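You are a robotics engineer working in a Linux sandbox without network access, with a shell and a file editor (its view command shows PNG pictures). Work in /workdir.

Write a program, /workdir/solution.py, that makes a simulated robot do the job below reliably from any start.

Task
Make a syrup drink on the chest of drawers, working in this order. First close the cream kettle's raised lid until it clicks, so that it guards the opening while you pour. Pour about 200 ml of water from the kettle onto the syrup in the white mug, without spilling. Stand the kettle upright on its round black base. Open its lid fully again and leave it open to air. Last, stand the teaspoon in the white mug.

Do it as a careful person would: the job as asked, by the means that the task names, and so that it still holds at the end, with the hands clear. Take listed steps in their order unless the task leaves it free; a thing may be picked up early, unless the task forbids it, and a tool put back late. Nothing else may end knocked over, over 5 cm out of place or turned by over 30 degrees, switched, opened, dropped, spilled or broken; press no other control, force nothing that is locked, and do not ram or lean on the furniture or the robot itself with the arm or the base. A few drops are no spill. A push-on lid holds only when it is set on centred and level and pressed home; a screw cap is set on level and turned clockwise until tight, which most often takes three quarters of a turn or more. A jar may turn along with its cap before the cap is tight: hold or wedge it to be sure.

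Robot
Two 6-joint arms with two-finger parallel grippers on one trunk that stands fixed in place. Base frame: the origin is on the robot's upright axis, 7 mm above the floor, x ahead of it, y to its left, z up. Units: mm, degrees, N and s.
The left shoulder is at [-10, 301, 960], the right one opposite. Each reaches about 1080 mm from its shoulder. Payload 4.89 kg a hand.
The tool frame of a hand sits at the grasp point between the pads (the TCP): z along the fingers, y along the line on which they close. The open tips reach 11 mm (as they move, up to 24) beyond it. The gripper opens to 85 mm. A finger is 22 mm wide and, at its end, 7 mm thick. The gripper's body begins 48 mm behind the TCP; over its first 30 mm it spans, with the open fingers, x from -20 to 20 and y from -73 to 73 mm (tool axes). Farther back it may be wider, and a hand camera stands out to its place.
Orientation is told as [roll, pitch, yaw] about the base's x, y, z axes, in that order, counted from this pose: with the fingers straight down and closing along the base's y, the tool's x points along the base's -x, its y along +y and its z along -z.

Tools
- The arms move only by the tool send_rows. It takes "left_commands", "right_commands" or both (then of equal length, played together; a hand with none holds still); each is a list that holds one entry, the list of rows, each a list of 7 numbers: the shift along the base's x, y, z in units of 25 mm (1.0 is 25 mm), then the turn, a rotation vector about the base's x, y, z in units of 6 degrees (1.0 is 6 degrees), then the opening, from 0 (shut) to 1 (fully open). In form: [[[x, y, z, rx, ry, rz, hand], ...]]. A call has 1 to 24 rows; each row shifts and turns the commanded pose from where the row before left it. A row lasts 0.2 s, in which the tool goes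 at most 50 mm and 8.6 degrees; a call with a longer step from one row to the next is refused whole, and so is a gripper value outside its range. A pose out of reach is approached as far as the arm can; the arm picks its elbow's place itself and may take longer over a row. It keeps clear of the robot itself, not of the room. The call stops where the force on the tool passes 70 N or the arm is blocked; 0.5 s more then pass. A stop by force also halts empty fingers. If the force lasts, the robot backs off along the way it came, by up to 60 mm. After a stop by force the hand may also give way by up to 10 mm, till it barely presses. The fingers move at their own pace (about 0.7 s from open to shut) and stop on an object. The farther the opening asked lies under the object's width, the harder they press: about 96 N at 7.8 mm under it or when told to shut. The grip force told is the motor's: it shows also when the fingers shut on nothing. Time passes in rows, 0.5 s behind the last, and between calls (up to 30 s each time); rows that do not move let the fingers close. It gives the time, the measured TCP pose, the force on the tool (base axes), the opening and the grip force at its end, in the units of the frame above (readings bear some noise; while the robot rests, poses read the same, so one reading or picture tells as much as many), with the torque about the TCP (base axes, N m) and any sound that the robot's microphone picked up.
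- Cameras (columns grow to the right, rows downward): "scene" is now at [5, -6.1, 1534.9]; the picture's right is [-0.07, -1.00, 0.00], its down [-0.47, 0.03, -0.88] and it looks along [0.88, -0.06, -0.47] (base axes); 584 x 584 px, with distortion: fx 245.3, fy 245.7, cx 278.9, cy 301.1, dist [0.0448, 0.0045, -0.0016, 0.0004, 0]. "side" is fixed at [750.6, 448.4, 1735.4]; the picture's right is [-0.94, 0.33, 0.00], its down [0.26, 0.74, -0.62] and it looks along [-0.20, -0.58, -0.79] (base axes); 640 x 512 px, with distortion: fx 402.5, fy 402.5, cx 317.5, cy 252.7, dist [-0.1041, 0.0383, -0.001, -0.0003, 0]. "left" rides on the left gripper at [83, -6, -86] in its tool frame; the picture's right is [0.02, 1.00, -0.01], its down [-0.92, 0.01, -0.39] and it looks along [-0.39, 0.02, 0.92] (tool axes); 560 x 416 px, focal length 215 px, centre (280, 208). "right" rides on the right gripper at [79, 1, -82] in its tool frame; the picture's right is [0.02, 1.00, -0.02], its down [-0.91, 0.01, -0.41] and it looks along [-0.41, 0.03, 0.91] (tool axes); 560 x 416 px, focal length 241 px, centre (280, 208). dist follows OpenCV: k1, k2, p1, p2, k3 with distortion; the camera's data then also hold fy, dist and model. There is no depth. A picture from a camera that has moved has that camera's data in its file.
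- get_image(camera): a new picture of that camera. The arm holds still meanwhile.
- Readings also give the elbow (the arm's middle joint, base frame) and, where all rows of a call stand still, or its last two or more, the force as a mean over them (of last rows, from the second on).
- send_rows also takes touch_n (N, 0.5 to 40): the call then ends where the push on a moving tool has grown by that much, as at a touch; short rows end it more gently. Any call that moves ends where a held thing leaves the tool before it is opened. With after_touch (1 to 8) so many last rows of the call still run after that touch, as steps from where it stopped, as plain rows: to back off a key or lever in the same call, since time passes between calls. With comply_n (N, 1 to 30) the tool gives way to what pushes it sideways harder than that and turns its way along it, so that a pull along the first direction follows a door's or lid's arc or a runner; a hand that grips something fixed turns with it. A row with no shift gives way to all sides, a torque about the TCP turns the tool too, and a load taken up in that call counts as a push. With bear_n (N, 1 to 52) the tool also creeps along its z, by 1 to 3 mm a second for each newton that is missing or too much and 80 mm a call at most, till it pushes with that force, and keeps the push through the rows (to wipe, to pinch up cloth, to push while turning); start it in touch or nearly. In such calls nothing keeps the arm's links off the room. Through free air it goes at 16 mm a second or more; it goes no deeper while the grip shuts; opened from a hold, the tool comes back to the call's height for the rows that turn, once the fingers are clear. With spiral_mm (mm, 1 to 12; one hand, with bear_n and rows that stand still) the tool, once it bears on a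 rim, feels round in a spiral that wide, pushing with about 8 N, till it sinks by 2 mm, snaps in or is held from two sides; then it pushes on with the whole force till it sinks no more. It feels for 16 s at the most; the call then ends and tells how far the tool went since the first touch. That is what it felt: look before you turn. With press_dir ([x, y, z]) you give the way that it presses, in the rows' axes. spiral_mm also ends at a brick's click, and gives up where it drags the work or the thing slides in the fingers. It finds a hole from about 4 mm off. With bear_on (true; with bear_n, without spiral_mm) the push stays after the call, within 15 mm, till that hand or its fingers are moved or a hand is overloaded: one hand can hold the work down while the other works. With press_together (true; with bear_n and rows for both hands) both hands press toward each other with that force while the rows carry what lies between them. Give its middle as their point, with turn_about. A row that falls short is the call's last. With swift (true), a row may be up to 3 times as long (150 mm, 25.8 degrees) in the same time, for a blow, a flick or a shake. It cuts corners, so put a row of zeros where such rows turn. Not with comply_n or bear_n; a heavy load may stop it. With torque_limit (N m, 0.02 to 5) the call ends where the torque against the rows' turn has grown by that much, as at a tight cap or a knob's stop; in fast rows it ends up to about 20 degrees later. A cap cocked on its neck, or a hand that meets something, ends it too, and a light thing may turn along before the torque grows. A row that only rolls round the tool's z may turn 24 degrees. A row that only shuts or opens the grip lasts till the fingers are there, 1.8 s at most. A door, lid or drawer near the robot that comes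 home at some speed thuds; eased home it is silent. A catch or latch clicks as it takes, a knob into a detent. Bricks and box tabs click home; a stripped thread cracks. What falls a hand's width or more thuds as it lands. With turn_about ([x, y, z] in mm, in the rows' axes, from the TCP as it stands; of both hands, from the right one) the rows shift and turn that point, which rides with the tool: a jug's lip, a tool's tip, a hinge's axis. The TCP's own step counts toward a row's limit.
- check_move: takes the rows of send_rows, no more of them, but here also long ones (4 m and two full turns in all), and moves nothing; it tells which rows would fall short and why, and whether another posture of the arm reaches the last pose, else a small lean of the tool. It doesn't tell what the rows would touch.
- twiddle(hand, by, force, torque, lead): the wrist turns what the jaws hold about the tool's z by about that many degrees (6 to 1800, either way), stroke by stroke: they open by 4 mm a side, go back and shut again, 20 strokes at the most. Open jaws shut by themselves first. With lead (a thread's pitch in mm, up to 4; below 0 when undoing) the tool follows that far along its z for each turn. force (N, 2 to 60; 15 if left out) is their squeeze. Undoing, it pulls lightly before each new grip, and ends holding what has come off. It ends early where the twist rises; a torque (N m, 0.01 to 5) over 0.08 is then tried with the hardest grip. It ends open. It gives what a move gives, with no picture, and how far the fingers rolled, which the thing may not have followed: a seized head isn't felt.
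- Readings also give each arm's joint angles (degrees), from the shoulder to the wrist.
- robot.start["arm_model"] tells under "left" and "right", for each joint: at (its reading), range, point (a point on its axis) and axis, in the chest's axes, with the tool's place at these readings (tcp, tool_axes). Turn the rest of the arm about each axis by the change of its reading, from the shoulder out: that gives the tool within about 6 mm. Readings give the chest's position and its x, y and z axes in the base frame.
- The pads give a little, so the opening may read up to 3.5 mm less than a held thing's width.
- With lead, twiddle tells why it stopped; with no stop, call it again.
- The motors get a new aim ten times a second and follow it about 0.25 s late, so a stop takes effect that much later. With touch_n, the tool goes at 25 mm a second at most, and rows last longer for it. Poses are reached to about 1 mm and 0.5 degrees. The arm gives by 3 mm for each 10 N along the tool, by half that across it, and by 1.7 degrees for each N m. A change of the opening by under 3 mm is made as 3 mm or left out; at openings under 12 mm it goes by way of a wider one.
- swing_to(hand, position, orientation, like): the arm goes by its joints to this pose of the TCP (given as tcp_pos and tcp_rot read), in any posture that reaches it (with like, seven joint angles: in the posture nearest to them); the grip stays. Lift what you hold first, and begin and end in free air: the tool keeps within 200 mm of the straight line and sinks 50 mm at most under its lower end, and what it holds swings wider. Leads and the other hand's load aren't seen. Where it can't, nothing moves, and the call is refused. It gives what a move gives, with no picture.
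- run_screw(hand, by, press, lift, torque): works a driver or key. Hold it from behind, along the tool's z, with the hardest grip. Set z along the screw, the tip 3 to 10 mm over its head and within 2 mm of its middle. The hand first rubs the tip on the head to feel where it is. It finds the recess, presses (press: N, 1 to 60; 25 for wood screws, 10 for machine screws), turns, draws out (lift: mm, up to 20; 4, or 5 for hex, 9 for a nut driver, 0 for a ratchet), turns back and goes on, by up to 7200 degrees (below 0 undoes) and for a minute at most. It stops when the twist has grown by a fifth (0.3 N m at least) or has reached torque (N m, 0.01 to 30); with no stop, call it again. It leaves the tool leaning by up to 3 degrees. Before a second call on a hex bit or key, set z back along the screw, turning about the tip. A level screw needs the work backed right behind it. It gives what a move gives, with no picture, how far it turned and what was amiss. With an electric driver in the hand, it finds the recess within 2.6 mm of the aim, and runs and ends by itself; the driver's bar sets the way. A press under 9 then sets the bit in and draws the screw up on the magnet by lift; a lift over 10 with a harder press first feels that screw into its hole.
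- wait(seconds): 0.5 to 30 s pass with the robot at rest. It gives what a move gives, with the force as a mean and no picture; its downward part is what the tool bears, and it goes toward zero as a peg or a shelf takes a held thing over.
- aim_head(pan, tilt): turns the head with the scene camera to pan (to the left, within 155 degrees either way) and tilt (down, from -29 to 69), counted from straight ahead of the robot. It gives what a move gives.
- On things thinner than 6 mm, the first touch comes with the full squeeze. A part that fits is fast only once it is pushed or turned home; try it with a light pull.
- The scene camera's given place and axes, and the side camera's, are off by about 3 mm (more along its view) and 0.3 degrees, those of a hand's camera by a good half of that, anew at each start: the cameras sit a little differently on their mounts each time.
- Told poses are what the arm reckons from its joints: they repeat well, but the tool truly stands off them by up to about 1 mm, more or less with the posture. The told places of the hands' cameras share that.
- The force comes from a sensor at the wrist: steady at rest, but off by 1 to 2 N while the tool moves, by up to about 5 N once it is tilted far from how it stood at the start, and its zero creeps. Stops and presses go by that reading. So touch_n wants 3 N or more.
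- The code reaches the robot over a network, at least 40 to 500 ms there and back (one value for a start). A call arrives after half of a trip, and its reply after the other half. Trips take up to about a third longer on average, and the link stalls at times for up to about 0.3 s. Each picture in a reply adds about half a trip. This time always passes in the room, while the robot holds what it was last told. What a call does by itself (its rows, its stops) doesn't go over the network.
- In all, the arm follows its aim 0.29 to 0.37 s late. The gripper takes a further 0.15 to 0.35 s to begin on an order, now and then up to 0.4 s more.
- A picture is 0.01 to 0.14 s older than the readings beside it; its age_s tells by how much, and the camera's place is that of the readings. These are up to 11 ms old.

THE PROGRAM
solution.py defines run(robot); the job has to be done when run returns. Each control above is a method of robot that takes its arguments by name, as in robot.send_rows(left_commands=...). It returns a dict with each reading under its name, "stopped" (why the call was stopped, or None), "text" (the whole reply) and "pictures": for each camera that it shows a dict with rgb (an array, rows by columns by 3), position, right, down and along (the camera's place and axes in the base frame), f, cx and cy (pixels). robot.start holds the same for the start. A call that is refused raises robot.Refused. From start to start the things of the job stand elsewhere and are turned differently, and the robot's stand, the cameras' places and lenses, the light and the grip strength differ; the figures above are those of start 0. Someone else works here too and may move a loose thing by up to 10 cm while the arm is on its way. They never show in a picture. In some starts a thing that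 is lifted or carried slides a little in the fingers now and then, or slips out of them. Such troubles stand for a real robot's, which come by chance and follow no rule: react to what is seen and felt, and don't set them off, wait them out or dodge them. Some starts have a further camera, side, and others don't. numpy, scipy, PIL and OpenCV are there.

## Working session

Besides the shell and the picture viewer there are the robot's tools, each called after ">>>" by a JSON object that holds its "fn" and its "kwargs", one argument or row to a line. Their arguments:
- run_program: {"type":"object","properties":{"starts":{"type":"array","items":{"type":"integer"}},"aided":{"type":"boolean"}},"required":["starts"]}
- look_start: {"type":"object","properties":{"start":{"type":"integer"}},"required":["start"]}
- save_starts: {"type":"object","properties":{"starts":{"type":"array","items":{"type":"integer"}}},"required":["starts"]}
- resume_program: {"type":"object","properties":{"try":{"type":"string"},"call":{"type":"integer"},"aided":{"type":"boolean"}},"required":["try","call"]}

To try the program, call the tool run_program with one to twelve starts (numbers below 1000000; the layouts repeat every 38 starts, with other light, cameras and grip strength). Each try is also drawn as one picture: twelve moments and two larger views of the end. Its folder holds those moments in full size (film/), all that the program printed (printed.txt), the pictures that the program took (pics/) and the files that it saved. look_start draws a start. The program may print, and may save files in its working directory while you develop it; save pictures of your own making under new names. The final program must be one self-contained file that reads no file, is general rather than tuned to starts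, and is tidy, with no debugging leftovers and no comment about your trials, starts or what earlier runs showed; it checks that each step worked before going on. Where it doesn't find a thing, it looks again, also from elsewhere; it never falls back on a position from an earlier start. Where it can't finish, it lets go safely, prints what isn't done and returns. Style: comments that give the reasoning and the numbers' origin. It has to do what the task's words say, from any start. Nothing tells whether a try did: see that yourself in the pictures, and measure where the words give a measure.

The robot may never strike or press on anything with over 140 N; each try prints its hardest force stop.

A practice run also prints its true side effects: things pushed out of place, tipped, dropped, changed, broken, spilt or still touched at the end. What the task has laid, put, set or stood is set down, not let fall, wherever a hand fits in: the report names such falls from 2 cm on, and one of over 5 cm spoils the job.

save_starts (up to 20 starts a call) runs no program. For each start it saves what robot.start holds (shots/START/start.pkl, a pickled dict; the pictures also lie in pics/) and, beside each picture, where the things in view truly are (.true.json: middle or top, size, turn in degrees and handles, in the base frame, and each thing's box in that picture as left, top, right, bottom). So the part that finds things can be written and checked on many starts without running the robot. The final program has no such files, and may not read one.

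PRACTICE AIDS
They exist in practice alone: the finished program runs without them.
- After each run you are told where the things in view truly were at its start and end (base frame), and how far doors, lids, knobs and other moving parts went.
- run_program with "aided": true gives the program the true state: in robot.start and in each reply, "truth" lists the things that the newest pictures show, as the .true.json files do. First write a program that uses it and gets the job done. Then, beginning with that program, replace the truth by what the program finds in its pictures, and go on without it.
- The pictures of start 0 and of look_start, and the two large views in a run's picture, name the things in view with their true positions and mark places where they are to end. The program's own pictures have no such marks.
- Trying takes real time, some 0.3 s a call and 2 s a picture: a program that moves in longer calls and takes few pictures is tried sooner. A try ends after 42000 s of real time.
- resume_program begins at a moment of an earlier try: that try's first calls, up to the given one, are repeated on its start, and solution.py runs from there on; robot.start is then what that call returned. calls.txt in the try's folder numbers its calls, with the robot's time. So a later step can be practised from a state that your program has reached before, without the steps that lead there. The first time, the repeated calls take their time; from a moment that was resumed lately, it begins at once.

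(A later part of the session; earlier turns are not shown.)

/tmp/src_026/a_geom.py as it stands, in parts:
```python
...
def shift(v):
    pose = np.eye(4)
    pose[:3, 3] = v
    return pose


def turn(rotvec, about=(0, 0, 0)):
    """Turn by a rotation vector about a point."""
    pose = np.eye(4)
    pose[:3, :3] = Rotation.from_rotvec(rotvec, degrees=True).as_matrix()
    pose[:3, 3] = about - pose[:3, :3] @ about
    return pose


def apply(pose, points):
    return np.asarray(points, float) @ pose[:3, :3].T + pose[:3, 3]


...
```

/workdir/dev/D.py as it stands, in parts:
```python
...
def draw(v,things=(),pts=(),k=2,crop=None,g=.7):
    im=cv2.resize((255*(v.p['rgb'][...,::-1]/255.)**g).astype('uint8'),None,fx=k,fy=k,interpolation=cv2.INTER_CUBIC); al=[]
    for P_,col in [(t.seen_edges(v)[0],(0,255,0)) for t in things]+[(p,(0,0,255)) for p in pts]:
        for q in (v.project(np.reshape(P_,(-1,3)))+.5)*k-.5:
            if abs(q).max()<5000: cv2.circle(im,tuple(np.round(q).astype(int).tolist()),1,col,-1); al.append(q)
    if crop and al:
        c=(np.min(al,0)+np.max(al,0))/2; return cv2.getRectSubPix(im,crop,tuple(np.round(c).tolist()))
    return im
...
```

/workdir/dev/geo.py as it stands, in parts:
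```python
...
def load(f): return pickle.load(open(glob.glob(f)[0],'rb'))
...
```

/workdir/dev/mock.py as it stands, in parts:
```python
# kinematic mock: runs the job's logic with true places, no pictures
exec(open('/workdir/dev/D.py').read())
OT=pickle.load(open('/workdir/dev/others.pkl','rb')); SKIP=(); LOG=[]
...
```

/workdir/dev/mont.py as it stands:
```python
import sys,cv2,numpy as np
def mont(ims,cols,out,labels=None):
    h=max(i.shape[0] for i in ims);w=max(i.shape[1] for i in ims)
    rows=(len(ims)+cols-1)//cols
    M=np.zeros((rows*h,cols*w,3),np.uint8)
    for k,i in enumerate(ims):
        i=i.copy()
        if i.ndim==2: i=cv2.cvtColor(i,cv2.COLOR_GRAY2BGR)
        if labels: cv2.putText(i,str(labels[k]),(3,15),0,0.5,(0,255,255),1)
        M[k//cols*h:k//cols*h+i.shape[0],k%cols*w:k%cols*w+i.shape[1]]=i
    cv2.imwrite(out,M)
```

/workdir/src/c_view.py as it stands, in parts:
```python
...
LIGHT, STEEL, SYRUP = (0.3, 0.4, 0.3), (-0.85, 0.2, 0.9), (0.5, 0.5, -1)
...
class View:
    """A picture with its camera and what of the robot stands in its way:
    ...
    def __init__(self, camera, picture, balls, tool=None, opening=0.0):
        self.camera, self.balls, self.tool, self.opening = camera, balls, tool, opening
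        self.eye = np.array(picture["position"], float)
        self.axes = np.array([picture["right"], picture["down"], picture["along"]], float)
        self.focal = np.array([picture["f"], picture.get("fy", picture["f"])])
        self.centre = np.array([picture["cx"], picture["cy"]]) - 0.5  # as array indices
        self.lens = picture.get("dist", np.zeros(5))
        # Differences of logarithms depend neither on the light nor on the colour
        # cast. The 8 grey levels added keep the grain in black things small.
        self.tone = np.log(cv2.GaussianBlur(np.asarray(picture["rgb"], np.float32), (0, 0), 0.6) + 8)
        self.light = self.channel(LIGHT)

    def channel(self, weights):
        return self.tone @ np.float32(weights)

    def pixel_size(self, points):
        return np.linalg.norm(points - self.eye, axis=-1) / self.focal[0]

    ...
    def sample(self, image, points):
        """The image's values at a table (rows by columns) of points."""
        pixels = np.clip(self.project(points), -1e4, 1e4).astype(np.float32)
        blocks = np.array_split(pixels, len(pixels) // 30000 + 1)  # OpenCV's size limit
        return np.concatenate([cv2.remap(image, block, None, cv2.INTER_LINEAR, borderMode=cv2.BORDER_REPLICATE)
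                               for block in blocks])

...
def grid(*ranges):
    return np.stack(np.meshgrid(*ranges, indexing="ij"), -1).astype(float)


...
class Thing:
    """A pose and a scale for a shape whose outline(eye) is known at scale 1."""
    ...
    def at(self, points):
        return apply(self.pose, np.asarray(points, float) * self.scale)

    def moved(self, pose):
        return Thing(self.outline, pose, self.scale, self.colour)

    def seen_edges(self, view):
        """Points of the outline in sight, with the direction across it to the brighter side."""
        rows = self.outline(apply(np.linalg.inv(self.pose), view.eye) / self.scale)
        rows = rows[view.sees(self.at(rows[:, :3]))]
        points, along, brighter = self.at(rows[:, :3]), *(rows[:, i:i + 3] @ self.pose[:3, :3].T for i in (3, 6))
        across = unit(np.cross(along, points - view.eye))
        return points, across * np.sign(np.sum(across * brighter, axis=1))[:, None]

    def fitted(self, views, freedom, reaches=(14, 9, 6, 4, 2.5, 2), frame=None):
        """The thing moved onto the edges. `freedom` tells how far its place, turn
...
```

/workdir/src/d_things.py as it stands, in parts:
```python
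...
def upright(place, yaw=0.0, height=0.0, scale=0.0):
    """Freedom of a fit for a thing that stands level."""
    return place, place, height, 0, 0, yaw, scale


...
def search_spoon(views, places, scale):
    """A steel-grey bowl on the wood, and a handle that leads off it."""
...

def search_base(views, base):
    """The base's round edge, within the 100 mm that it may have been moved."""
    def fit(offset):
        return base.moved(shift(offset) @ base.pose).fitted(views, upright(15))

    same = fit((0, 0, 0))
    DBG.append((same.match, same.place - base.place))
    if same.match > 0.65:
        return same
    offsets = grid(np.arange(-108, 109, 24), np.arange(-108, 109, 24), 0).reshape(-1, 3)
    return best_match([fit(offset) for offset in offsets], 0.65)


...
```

View /tmp/a.png

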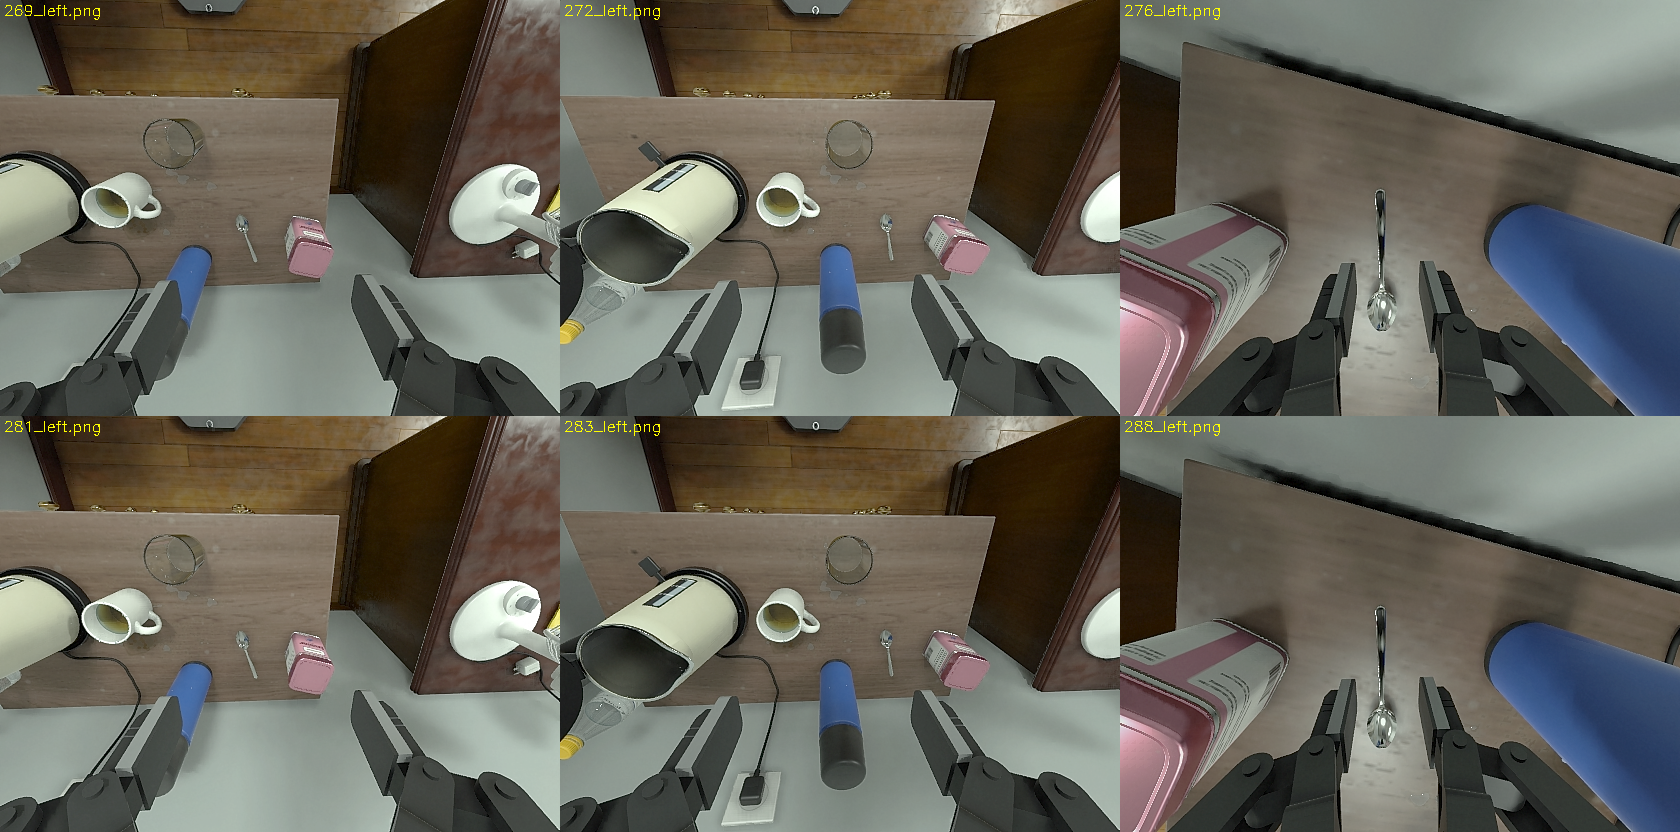

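```bash
cd /workdir && cat > /tmp/t.py <<'E'
exec(open('/workdir/dev/D.py').read())
import json,re
def VJ(f):
    p=json.load(open(f[:-4]+'.json')); p['rgb']=cv2.imread(f)[...,::-1]
    return p
def view(f,opening):
    p=VJ(f); R=np.array([p['right'],p['down'],p['along']]).T@np.array([[0.02,1,-.01],[-.92,.01,-.39],[-.39,.02,.92]])
    T=np.eye(4); T[:3,:3]=Rotation.from_matrix(R).as_matrix(); T[:3,3]=np.array(p['position'])-T[:3,:3]@[83,-6,-86]
    return View('left',p,np.zeros((0,4)),T,opening)
_e=View.edges
def edges(self,points,brighter,reach,colour=LIGHT):
    if colour is not None: return _e(self,points,brighter,reach,colour)
    r=np.array([_e(self,points,brighter,reach,c) for c in CH])
    k=np.argmax(r[:,1]*WT[:,None],axis=0); i=np.arange(len(k)); return r[k,0,i],r[k,1,i]*WT[k]
View.edges=edges
CH=[STEEL,LIGHT,-np.array(LIGHT)]; WT=np.array([1,.4,.4])
cases=[]
for d in sorted(glob.glob('/workdir/runs/03[01]_*')+glob.glob('/workdir/runs/026_*')):
    fs=sorted(glob.glob(d+'/pics/*_left.png')); zs=[json.load(open(f[:-4]+'.json'))['position'] for f in fs]
    alls=sorted(glob.glob(d+'/pics/*.png'))
    for i in range(len(fs)//2,len(fs)-1):
        z=[zs[k][2] for k in (i-2,i-1,i)]
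        k=alls.index(fs[i])
        if abs(z[0]-z[1])<6 and z[1]-z[2]>220 and abs(zs[i-2][1]-zs[i-1][1]-190)<15:
            cases.append((d,fs[i-2:i],[fs[i]]+([fs[i+1]] if 25<zs[i][2]-zs[i+1][2]<60 else []),z[1]))
out=[]
for d,far,near,z in cases:
    if '293' in d and any('293' in o[0] for o in out): continue
    vs=[view(f,85) for f in far]; top=vs[1].tool[2,3]-400
    places=grid(np.arange(560,960,4),np.arange(-50,480,4),top).reshape(-1,3)
    s=search_spoon(vs,places,1.0)
    if s is None: print(d[-12:],'no spoon'); continue
    s=s.fitted(vs,upright(6,3,4,0.02),(8,6,4,2.5,2))
    out.append((d[-12:],s.pose,s.scale,near))
pickle.dump(out,open('/tmp/spoons.pkl','wb'))
for name,pose,scale,near in out:
    row=[]
    for f in near:
        v=view(f,34); a=Thing(spoon_outline,pose,scale,STEEL).fitted([v],upright(4,3,1),(8,6,4,2.5,2)); b=Thing(spoon_outline,pose,scale,None).fitted([v],upright(4,3,1),(8,6,4,2.5,2))
        row.append(f'{a.match:.2f}/{b.match:.2f} {np.linalg.norm(a.place-pose[:3,3]):.0f} {(pose[:3,:2].T@(b.place-a.place))}')
        if a.match>.5: pose=a.pose
    print(name,*row,sep=' | ')
E
python3 /tmp/t.py
```

```text
026_start237 | 0.89/0.89 2 [0. 0.] | 0.89/0.80 1 [ 1.5 -0. ]
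026_start248 | 0.84/0.86 1 [0. 0.] | 0.82/0.86 1 [0.2 0. ]
026_start266 | 0.80/0.82 2 [ 0.1 -0. ] | 0.84/0.70 1 [0.1 0. ]
026_start267 | 0.80/0.70 1 [0. 0.] | 0.88/0.81 0 [-0.3 -0. ]
026_start268 | 0.75/0.68 4 [-0.1  0.1] | 0.66/0.66 1 [-0.1  0.1]
026_start269 | 0.84/0.70 1 [0. 0.] | 0.02/0.02 7 [0. 0.]
026_start269 | 0.84/0.84 1 [-0. -0.] | 0.84/0.80 0 [0. 0.]
026_start270 | 0.84/0.89 2 [-0. -0.] | 0.77/0.82 0 [-1.  -0.1]
026_start270 | 0.89/0.75 4 [-0. -0.] | 0.89/0.75 1 [0.8 0. ]
026_start270 | 0.86/0.80 4 [-0.2 -0. ] | 0.89/0.75 1 [1.1 0. ]
026_start271 | 0.73/0.66 2 [-0. -0.] | 0.77/0.80 0 [-0.1  0. ]
026_start272 | 0.89/0.73 3 [ 0.2 -0.4] | 0.89/0.73 1 [-0.  0.]
026_start273 | 0.75/0.66 2 [-0.2  0. ] | 0.82/0.75 0 [-0.2  0. ]
026_start274 | 0.89/0.89 0 [-0.  0.] | 0.86/0.86 0 [0. 0.]
026_start286 | 0.84/0.86 2 [0. 0.] | 0.18/0.20 2 [0.  0.2]
026_start286 | 0.84/0.84 5 [-0.1  0. ] | 0.80/0.82 1 [-0.  0.]
030_start237 | 0.77/0.64 2 [0.3 0. ] | 0.15/0.11 4 [-3.9 -3.7]
030_start237 | 0.89/0.89 2 [-0.  0.] | 0.86/0.89 1 [-0.  0.]
030_start266 | 0.84/0.82 2 [ 0.3 -0. ] | 0.84/0.80 1 [-0.8 -0.1]
030_start266 | 0.77/0.77 3 [-0.4  0. ] | 0.73/0.75 1 [-0.2 -0. ]
030_start275 | 0.73/0.70 1 [-0.2  0. ] | 0.80/0.73 1 [-0.3  0. ]
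030_start276 | 0.82/0.82 3 [1.2 0. ] | 0.86/0.77 1 [0.6 0. ]
030_start277 | 0.82/0.84 1 [-0. -0.] | 0.77/0.80 1 [ 0. -0.]
030_start277 | 0.89/0.86 0 [ 0.2 -0. ] | 0.83/0.83 0 [ 0.3 -0. ]
030_start278 | 0.82/0.86 4 [-0.  0.] | 0.82/0.89 1 [-0.  0.]
030_start278 | 0.89/0.77 3 [-0.5  0. ] | 0.86/0.68 1 [-1.   0.2]
030_start279 | 0.82/0.84 2 [-0.  0.] | 0.84/0.80 1 [-0.4  0. ]
030_start279 | 0.86/0.82 1 [0. 0.] | 0.89/0.70 0 [ 0.1 -0.2]
030_start280 | 0.83/0.86 5 [0. 0.] | 0.05/0.10 2 [ 0.3 -2.8]
030_start280 | 0.60/0.81 3 [3.1 0.2] | 0.79/0.76 4 [0.3 0.2]
030_start280 | 0.80/0.80 4 [-0.  0.] | 0.82/0.80 1 [ 0. -0.]
030_start280 | 0.39/0.34 3 [-0.7  1.7]
030_start280 | 0.50/0.30 4 [0.4 1.8] | 0.32/0.39 2 [-0.8 -0.3]
030_start281 | 0.85/0.85 1 [-0.  0.] | 0.05/0.03 1 [ 0.1 -0. ]
030_start281 | 0.50/0.34 4 [-0.1 -0.3] | 0.66/0.36 4 [-1.3 -2.8]
030_start281 | 0.77/0.80 3 [0.2 0. ] | 0.73/0.76 1 [-0.2  0.3]
030_start282 | 0.84/0.86 1 [0. 0.] | 0.25/0.27 4 [0.7 1.1]
030_start282 | 0.80/0.84 1 [-0. -0.] | 0.77/0.77 0 [-0. -0.]
030_start282 | 0.86/0.80 1 [ 0.9 -0.1] | 0.89/0.89 0 [-0.  0.]
030_start283 | 0.75/0.66 1 [-0.1 -0. ] | 0.77/0.75 1 [-0.2 -0.1]
030_start284 | 0.89/0.75 7 [-0.   0.5] | 0.86/0.79 1 [0.5 0.2]
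031_start285 | 0.82/0.75 2 [-0.1 -0. ] | 0.82/0.73 1 [1.  0.3]
031_start285 | 0.86/0.73 3 [-0.1 -0.4] | 0.84/0.80 1 [ 0.1 -0.3]
031_start287 | 0.82/0.73 2 [0.4 0. ] | 0.80/0.68 0 [0.1 0.1]
031_start288 | 0.89/0.89 1 [-0. -0.] | 0.84/0.84 1 [-0. -0.]
031_start289 | 0.89/0.89 0 [-0.1  0. ] | 0.20/0.18 2 [-0.3  0.1]
031_start289 | 0.89/0.89 1 [ 0. -0.] | 0.84/0.84 1 [0.1 0. ]
031_start290 | 0.89/0.86 2 [0. 0.] | 0.89/0.89 1 [0. 0.]
031_start291 | 0.84/0.84 1 [0.1 0. ] | 0.00/0.00 0 [0. 0.]
031_start291 | 0.82/0.82 3 [-0.1  0. ] | 0.84/0.84 1 [-0. -0.]
031_start293 | 0.34/0.44 4 [-3.5 -1.2]
031_start294 | 0.82/0.86 2 [-0.1  0. ] | 0.86/0.84 1 [-0.1  0. ]
031_start295 | 0.84/0.75 2 [ 0.4 -0. ] | 0.86/0.75 1 [-0.  0.]
031_start295 | 0.86/0.80 1 [1.5 0.1] | 0.86/0.73 0 [1.6 0.2]
031_start295 | 0.84/0.68 3 [ 0.6 -0.2] | 0.84/0.75 1 [ 1.2 -0.1]
031_start296 | 0.84/0.81 1 [ 0. -0.] | 0.85/0.82 1 [-0.1  0. ]
031_start297 | 0.61/0.66 3 [-0.1 -0.5] | 0.68/0.80 1 [ 0.6 -0. ]
```

```bash
cd /workdir && sed -n '1,9p' /tmp/t.py > /tmp/h.py && cat > /tmp/t2.py <<'E'
exec(open('/tmp/h.py').read())
out=pickle.load(open('/tmp/spoons.pkl','rb'))
pick=[o for o in out if '293' in o[0]]+[o for o in out if '280' in o[0]][3:5]+[o for o in out if '281' in o[0]][1:2]+[o for o in out if '297' in o[0]]
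A=[];B=[]
for name,pose,scale,near in pick:
    v=view(near[0],34); v.p=VJ(near[0]); s=Thing(spoon_outline,pose,scale,STEEL); a=s.fitted([v],upright(4,3,1),(8,6,4,2.5,2))
    print(name,pose[:3,3],round(scale,3))
    A.append(draw(v,[a],[s.seen_edges(v)[0]],k=2,crop=(260,400)))
    c=v.channel(STEEL); v.p['rgb']=np.repeat(np.clip((c-np.median(c))*300+128,0,255).astype('uint8')[...,None],3,2)
    B.append(draw(v,[],[s.at(np.array([(-85,0,0),(85,0,0)]))],k=2,crop=(260,400),g=1))
mont(A+B,5,'/tmp/a.png')
E
python3 /tmp/t2.py; awk '/^== stand_spoon/{n++} n>=3' runs/030_start280/log.txt | grep -v '^  #' | head -12
```

```text
031_start293 [857.  166.  790.8] 0.977
030_start280 [678.1 383.9 787.3] 0.976
030_start280 [677.9 384.  787.3] 0.979
030_start281 [674.7 196.6 798.2] 1.001
031_start297 [671.4 339.3 791.3] 0.994
== stand_spoon
grip [-30.3   0.   25.9] [0.24, 0.0, -0.97] -1 119
spoon 0.43 [-2.6 -2.2 -0.1] [-0.   0.   1.4]
== stand_spoon
grip [-30.3   0.   25.9] [0.24, 0.0, -0.97] -1 117
spoon 0.57 [-2.7 -2.3 -0.2] [-0.   0.   2.8]
spoon 0.61 [-3.   0.6  0.1] [-0.   0.   1.6]
eye (28, 0.45)
mug (0.87, [-2.7, -4.2, 0.0]) (0.88, [-1.6, -2.7, 0.0])
mug (0.86, [-2.8, -3.7, 0.0]) (0.78, [-1.9, -2.3, 0.0])
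in mug 0.52691215
== clear_hands
```

View /tmp/a.png

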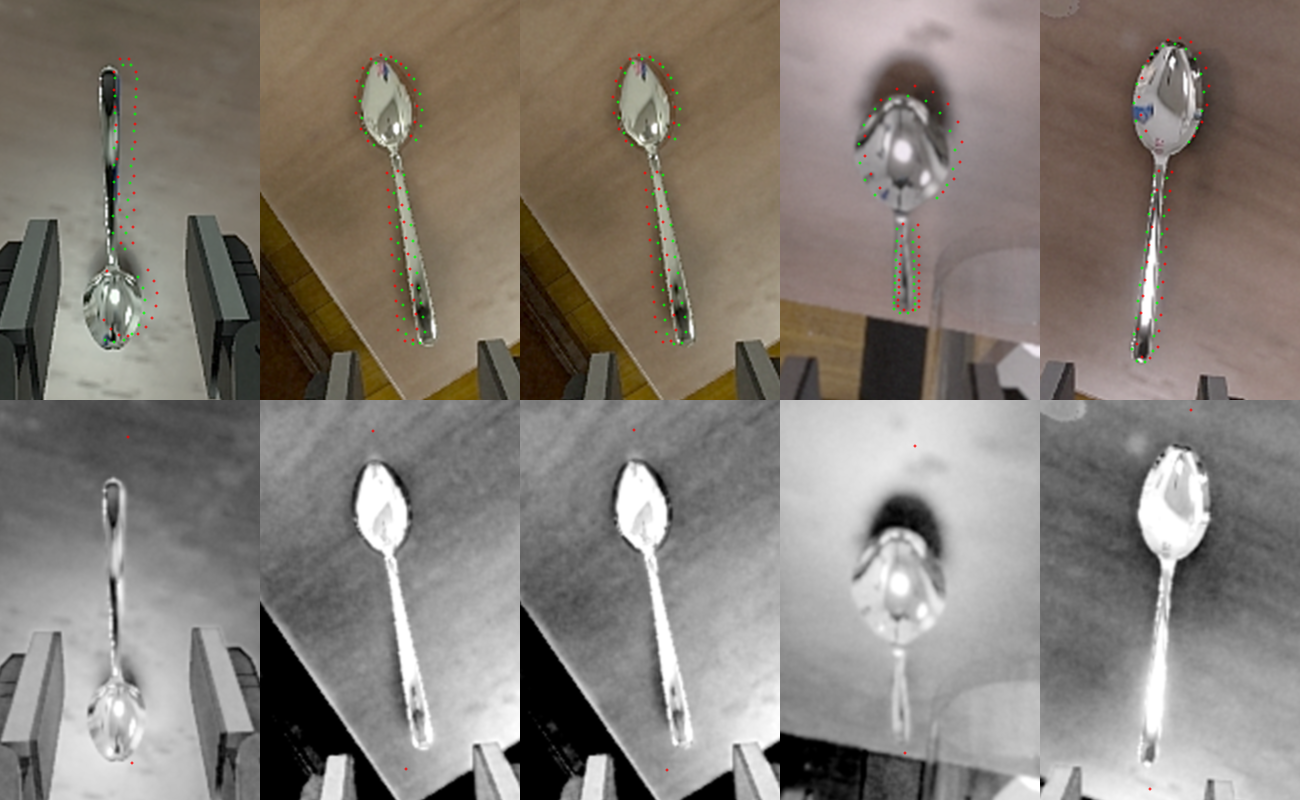

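```bash
cd /workdir && python3 - <<'E'
def edit(f,pairs):
    s=open(f).read()
    for a,b in pairs:
        assert s.count(a)==1,(a,s.count(a)); s=s.replace(a,b)
    open(f,'w').write(s)
edit('src/d_things.py',[('''def search_base(views, base):''','''def search_spoon_nearby(view, spoon):
    """The spoon within 9 mm of where it was seen. From close by, sheen may take the wood's
    colour while the steel mirrors light or dark. So any edge counts that has plain wood outside it."""
    points, inwards = spoon.seen_edges(view)
    steps = np.array([1.2, -1.2, -2.5, -5])[:, None, None] * view.pixel_size(points)[:, None] * inwards
    spots = apply(np.linalg.inv(spoon.pose), np.vstack(points + steps))
    poses = [spoon.pose @ shift((along, across, 0)) @ turn(Z * yaw)
             for along, across, yaw in itertools.product(np.arange(-9, 10, 1.5), np.arange(-9, 9.1, 0.6), range(-6, 7))]
    tones = view.sample(view.tone, np.array([apply(pose, spots) for pose in poses])).reshape(len(poses), 4, -1, 3)
    outline, outside = (np.tanh(4 * np.linalg.norm(tones[:, i] - tones[:, i + 1], axis=2)) for i in (0, 2))
    scores = np.sum(outline - outside, axis=1) / (len(points) + 5)
    DBG.append(scores.max())
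    return spoon.moved(poses[np.argmax(scores)]) if scores.max() > 0.33 else None


def search_base(views, base):''')])
E
cat > /tmp/t2.py <<'E'
exec(open('/tmp/h.py').read())
out=pickle.load(open('/tmp/spoons.pkl','rb')); A=[];L=[];good=[];t=time.time();n=0
for name,pose,scale,near in out:
    for f in near:
        v=view(f,34); v.p=VJ(f); s=Thing(spoon_outline,pose,scale,STEEL); a=s.fitted([v],upright(4,3,1),(8,6,4,2.5,2)); b=search_spoon_nearby(v,s); sc=DBG[-1]; n+=1
        if a.match>.7 and b is not None: good.append((sc,*(pose[:3,:2].T@(b.place-a.place)),(b.yaw-a.yaw+180)%360-180))
        else:
            print(name,round(a.match,2),round(float(sc),2)); A.append(draw(v,[b or s],k=1,crop=(130,200))); L.append(f'{sc:.2f}')
        if b is not None: pose=b.pose
g=np.array(good); print(len(g),(time.time()-t)/n); print(np.sort(g[:,0])[:8].round(2).tolist(),np.median(g[:,0])); print(g[:,1:].mean(0),g[:,1:].std(0),abs(g[:,1:]).max(0))
mont([cv2.resize(a,None,fx=1.25,fy=1.25) for a in A],9,'/tmp/a.png',L)
E
python3 /tmp/t2.py
```

```text
026_start266 0.8 0.3
026_start268 0.66 0.36
026_start269 0.0 0.07
026_start273 0.8 0.32
026_start286 0.18 0.2
030_start237 0.12 0.18
030_start266 0.8 0.31
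030_start280 0.08 0.1
030_start280 0.6 0.36
030_start280 0.39 0.4
030_start280 0.5 0.39
030_start280 0.6 0.32
030_start281 0.05 0.09
030_start281 0.5 0.32
030_start281 0.66 0.31
030_start281 0.77 0.33
030_start282 0.23 0.17
030_start283 0.48 0.31
031_start289 0.16 0.2
031_start291 0.0 0.05
031_start293 0.34 0.54
031_start297 0.61 0.42
031_start297 0.68 0.47
89 0.18360028309481485
[0.34, 0.34, 0.35, 0.35, 0.36, 0.36, 0.36, 0.37] 0.4359835982322693
[0.7 0.2 0.2] [1.4 0.8 0.7] [5.2 5.4 3.3]
```

View /tmp/a.png

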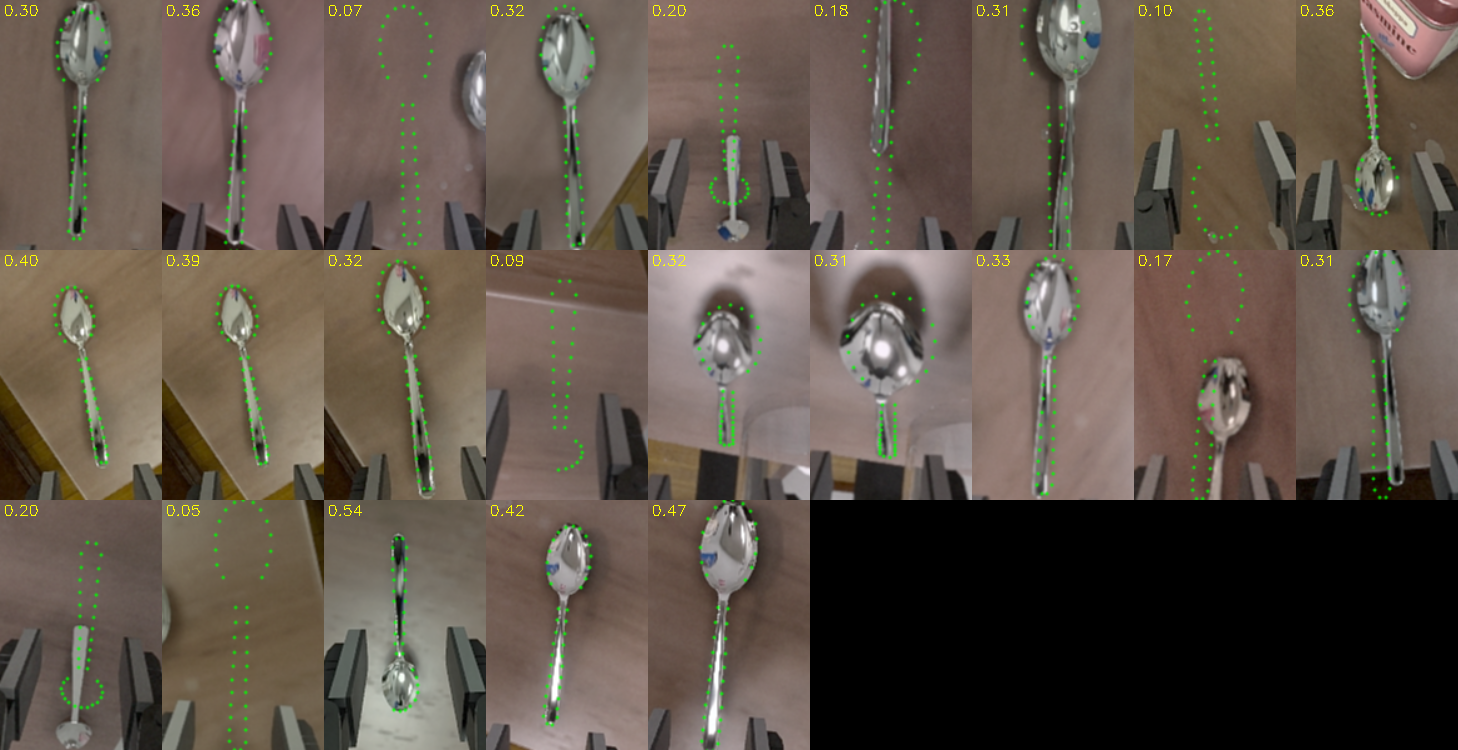

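```bash
cd /workdir && ls -la src dev && wc -l src/*.py && grep -n "def search_spoon_nearby" -A60 src/d_things.py
```

```text
dev:
total 156
drwxr-xr-x 2 agent agent  4096 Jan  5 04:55 .
drwxr-xr-x 9 agent agent  4096 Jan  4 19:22 ..
-rw-r--r-- 1 agent agent  3601 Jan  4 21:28 D.py
-rw-r--r-- 1 agent agent   159 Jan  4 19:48 L.sh
-rw-r--r-- 1 agent agent   308 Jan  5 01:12 M.sh
-rw-r--r-- 1 agent agent  1793 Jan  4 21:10 aid.py
-rw-r--r-- 1 agent agent   109 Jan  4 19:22 build.sh
-rw-r--r-- 1 agent agent  1190 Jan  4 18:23 e1.py
-rw-r--r-- 1 agent agent   206 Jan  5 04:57 e10.py
-rw-r--r-- 1 agent agent  1356 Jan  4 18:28 e2.py
-rw-r--r-- 1 agent agent  2650 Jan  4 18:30 e3.py
-rw-r--r-- 1 agent agent  1986 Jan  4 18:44 e4.py
-rw-r--r-- 1 agent agent  2436 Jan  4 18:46 e5.py
-rw-r--r-- 1 agent agent  1386 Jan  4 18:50 e6.py
-rw-r--r-- 1 agent agent  1380 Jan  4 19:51 e7.py
-rw-r--r-- 1 agent agent   210 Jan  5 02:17 e8.py
-rw-r--r-- 1 agent agent   704 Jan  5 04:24 e9.py
-rw-r--r-- 1 agent agent   958 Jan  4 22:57 final.py
-rw-r--r-- 1 agent agent  1954 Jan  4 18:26 geo.py
-rw-r--r-- 1 agent agent   907 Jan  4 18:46 kin.py
-rw-r--r-- 1 agent agent 35202 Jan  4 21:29 layouts.pkl
-rw-r--r-- 1 agent agent  3559 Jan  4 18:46 lib0.py
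-rw-r--r-- 1 agent agent   634 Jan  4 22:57 main.py
-rw-r--r-- 1 agent agent  4112 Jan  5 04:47 mock.py
-rw-r--r-- 1 agent agent   486 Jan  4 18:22 mont.py
-rw-r--r-- 1 agent agent  6529 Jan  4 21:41 others.pkl
-rw-r--r-- 1 agent agent   737 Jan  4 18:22 summ.py
-rw-r--r-- 1 agent agent   880 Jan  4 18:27 top.py
-rw-r--r-- 1 agent agent   779 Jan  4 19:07 vp.py

src:
total 112
drwxr-xr-x 2 agent agent  4096 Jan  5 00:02 .
drwxr-xr-x 9 agent agent  4096 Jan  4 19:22 ..
-rw-r--r-- 1 agent agent  2316 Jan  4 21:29 a_geom.py
-rw-r--r-- 1 agent agent  8459 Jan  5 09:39 b_arm.py
-rw-r--r-- 1 agent agent  9911 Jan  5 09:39 c_view.py
-rw-r--r-- 1 agent agent 17875 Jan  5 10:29 d_things.py
-rw-r--r-- 1 agent agent  6537 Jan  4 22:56 e_room.py
-rw-r--r-- 1 agent agent  7959 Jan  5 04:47 f_worker.py
-rw-r--r-- 1 agent agent 39047 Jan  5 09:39 g_job.py
   84 src/a_geom.py
  167 src/b_arm.py
  190 src/c_view.py
  348 src/d_things.py
  125 src/e_room.py
  154 src/f_worker.py
  713 src/g_job.py
 1781 total
269:def search_spoon_nearby(view, spoon):
270-    """The spoon within 9 mm of where it was seen. From close by, sheen may take the wood's
271-    colour while the steel mirrors light or dark. So any edge counts that has plain wood outside it."""
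272-    points, inwards = spoon.seen_edges(view)
273-    steps = np.array([1.2, -1.2, -2.5, -5])[:, None, None] * view.pixel_size(points)[:, None] * inwards
274-    spots = apply(np.linalg.inv(spoon.pose), np.vstack(points + steps))
275-    poses = [spoon.pose @ shift((along, across, 0)) @ turn(Z * yaw)
276-             for along, across, yaw in itertools.product(np.arange(-9, 10, 1.5), np.arange(-9, 9.1, 0.6), range(-6, 7))]
277-    tones = view.sample(view.tone, np.array([apply(pose, spots) for pose in poses])).reshape(len(poses), 4, -1, 3)
278-    outline, outside = (np.tanh(4 * np.linalg.norm(tones[:, i] - tones[:, i + 1], axis=2)) for i in (0, 2))
279-    scores = np.sum(outline - outside, axis=1) / (len(points) + 5)
280-    DBG.append(scores.max())
281-    return spoon.moved(poses[np.argmax(scores)]) if scores.max() > 0.33 else None
282-
283-
284-def search_base(views, base):
285-    """The base's round edge, within the 100 mm that it may have been moved."""
286-    def fit(offset):
287-        return base.moved(shift(offset) @ base.pose).fitted(views, upright(15))
288-
289-    same = fit((0, 0, 0))
290-    DBG.append((same.match, same.place - base.place))
291-    if same.match > 0.65:
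292-        return same
293-    offsets = grid(np.arange(-108, 109, 24), np.arange(-108, 109, 24), 0).reshape(-1, 3)
294-    return best_match([fit(offset) for offset in offsets], 0.65)
295-
296-
297-def lid_angle(view, kettle):
298-    """The raised lid's angle, by its black knob against the wall, or 0 if it is down."""
299-    angles = np.arange(45, 92, 0.5)
300-    knob = KNOB + np.array([(-7, 0, 2), (0, 0, 4), (7, 0, 2), (-7, 0, -2), (7, 0, -2)])
301-    beside = KNOB + np.array([(-7, 0, 10), (0, 0, 9), (7, 0, 10), (-17, 0, 4), (17, 0, 4)])
302-    dark, light = (view.sample(view.light, kettle.at([apply(lid_turn(angle), points) for angle in angles]))
303-                   for points in (knob, beside))
304-    score = ndimage.uniform_filter1d(light.min(axis=1) - dark.max(axis=1), 5)
305-    DBG.append(score.max())
306-    return angles[np.argmax(score)] + 2.5 if score.max() > 0.15 else 0.0
307-
308-
309-def liquid_level(view, mug):
310-    """Height (at scale 1) of the drink's edge on the mug's far wall, or None.
311-    The syrup takes the blue out of the light, even when it is thinned."""
312-    heights = np.arange(-4, 90, 0.25)
313-    height, angle = np.moveaxis(grid(heights, np.arange(-70, 71, 4)), -1, 0)
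314-    wall = mug.place + ring(MUG_BORE, height, bearing(mug.place - view.eye) + angle) * mug.scale
315-    reach = 2.5 * view.pixel_size(mug.place) * Z
316-    rim = mug.at(MUG_HEIGHT * Z)
317-    sight = view.eye - (wall - reach)
318-    entry = view.eye - sight * (view.eye[2] - rim[2]) / sight[..., 2:]
319-    seen = view.sees(wall) & (np.linalg.norm(entry - rim, axis=2) < (MUG_BORE - 3) * mug.scale)
320-    rows = seen.sum(axis=1) > 6
321-    if rows.sum() < len(rows) / 2:
322-        return None
323-    heights, wall, share = heights[rows], wall[rows], seen[rows] / seen[rows].sum(axis=1, keepdims=True)
324-    # Colour tells the drink from shadows, but it sets in only some mm under the edge.
325-    tint = np.sum(share * view.sample(view.channel(SYRUP), wall), axis=1)
326-    tint -= np.percentile(tint, 4)
327-    white = heights[(tint < 0.12) & (heights > heights[np.argmax(tint - heights / 500)])]
328-    DBG.append(tint[heights < 70].max())
329-    if tint[heights < 70].max() < 0.17 or len(white) == 0:
```

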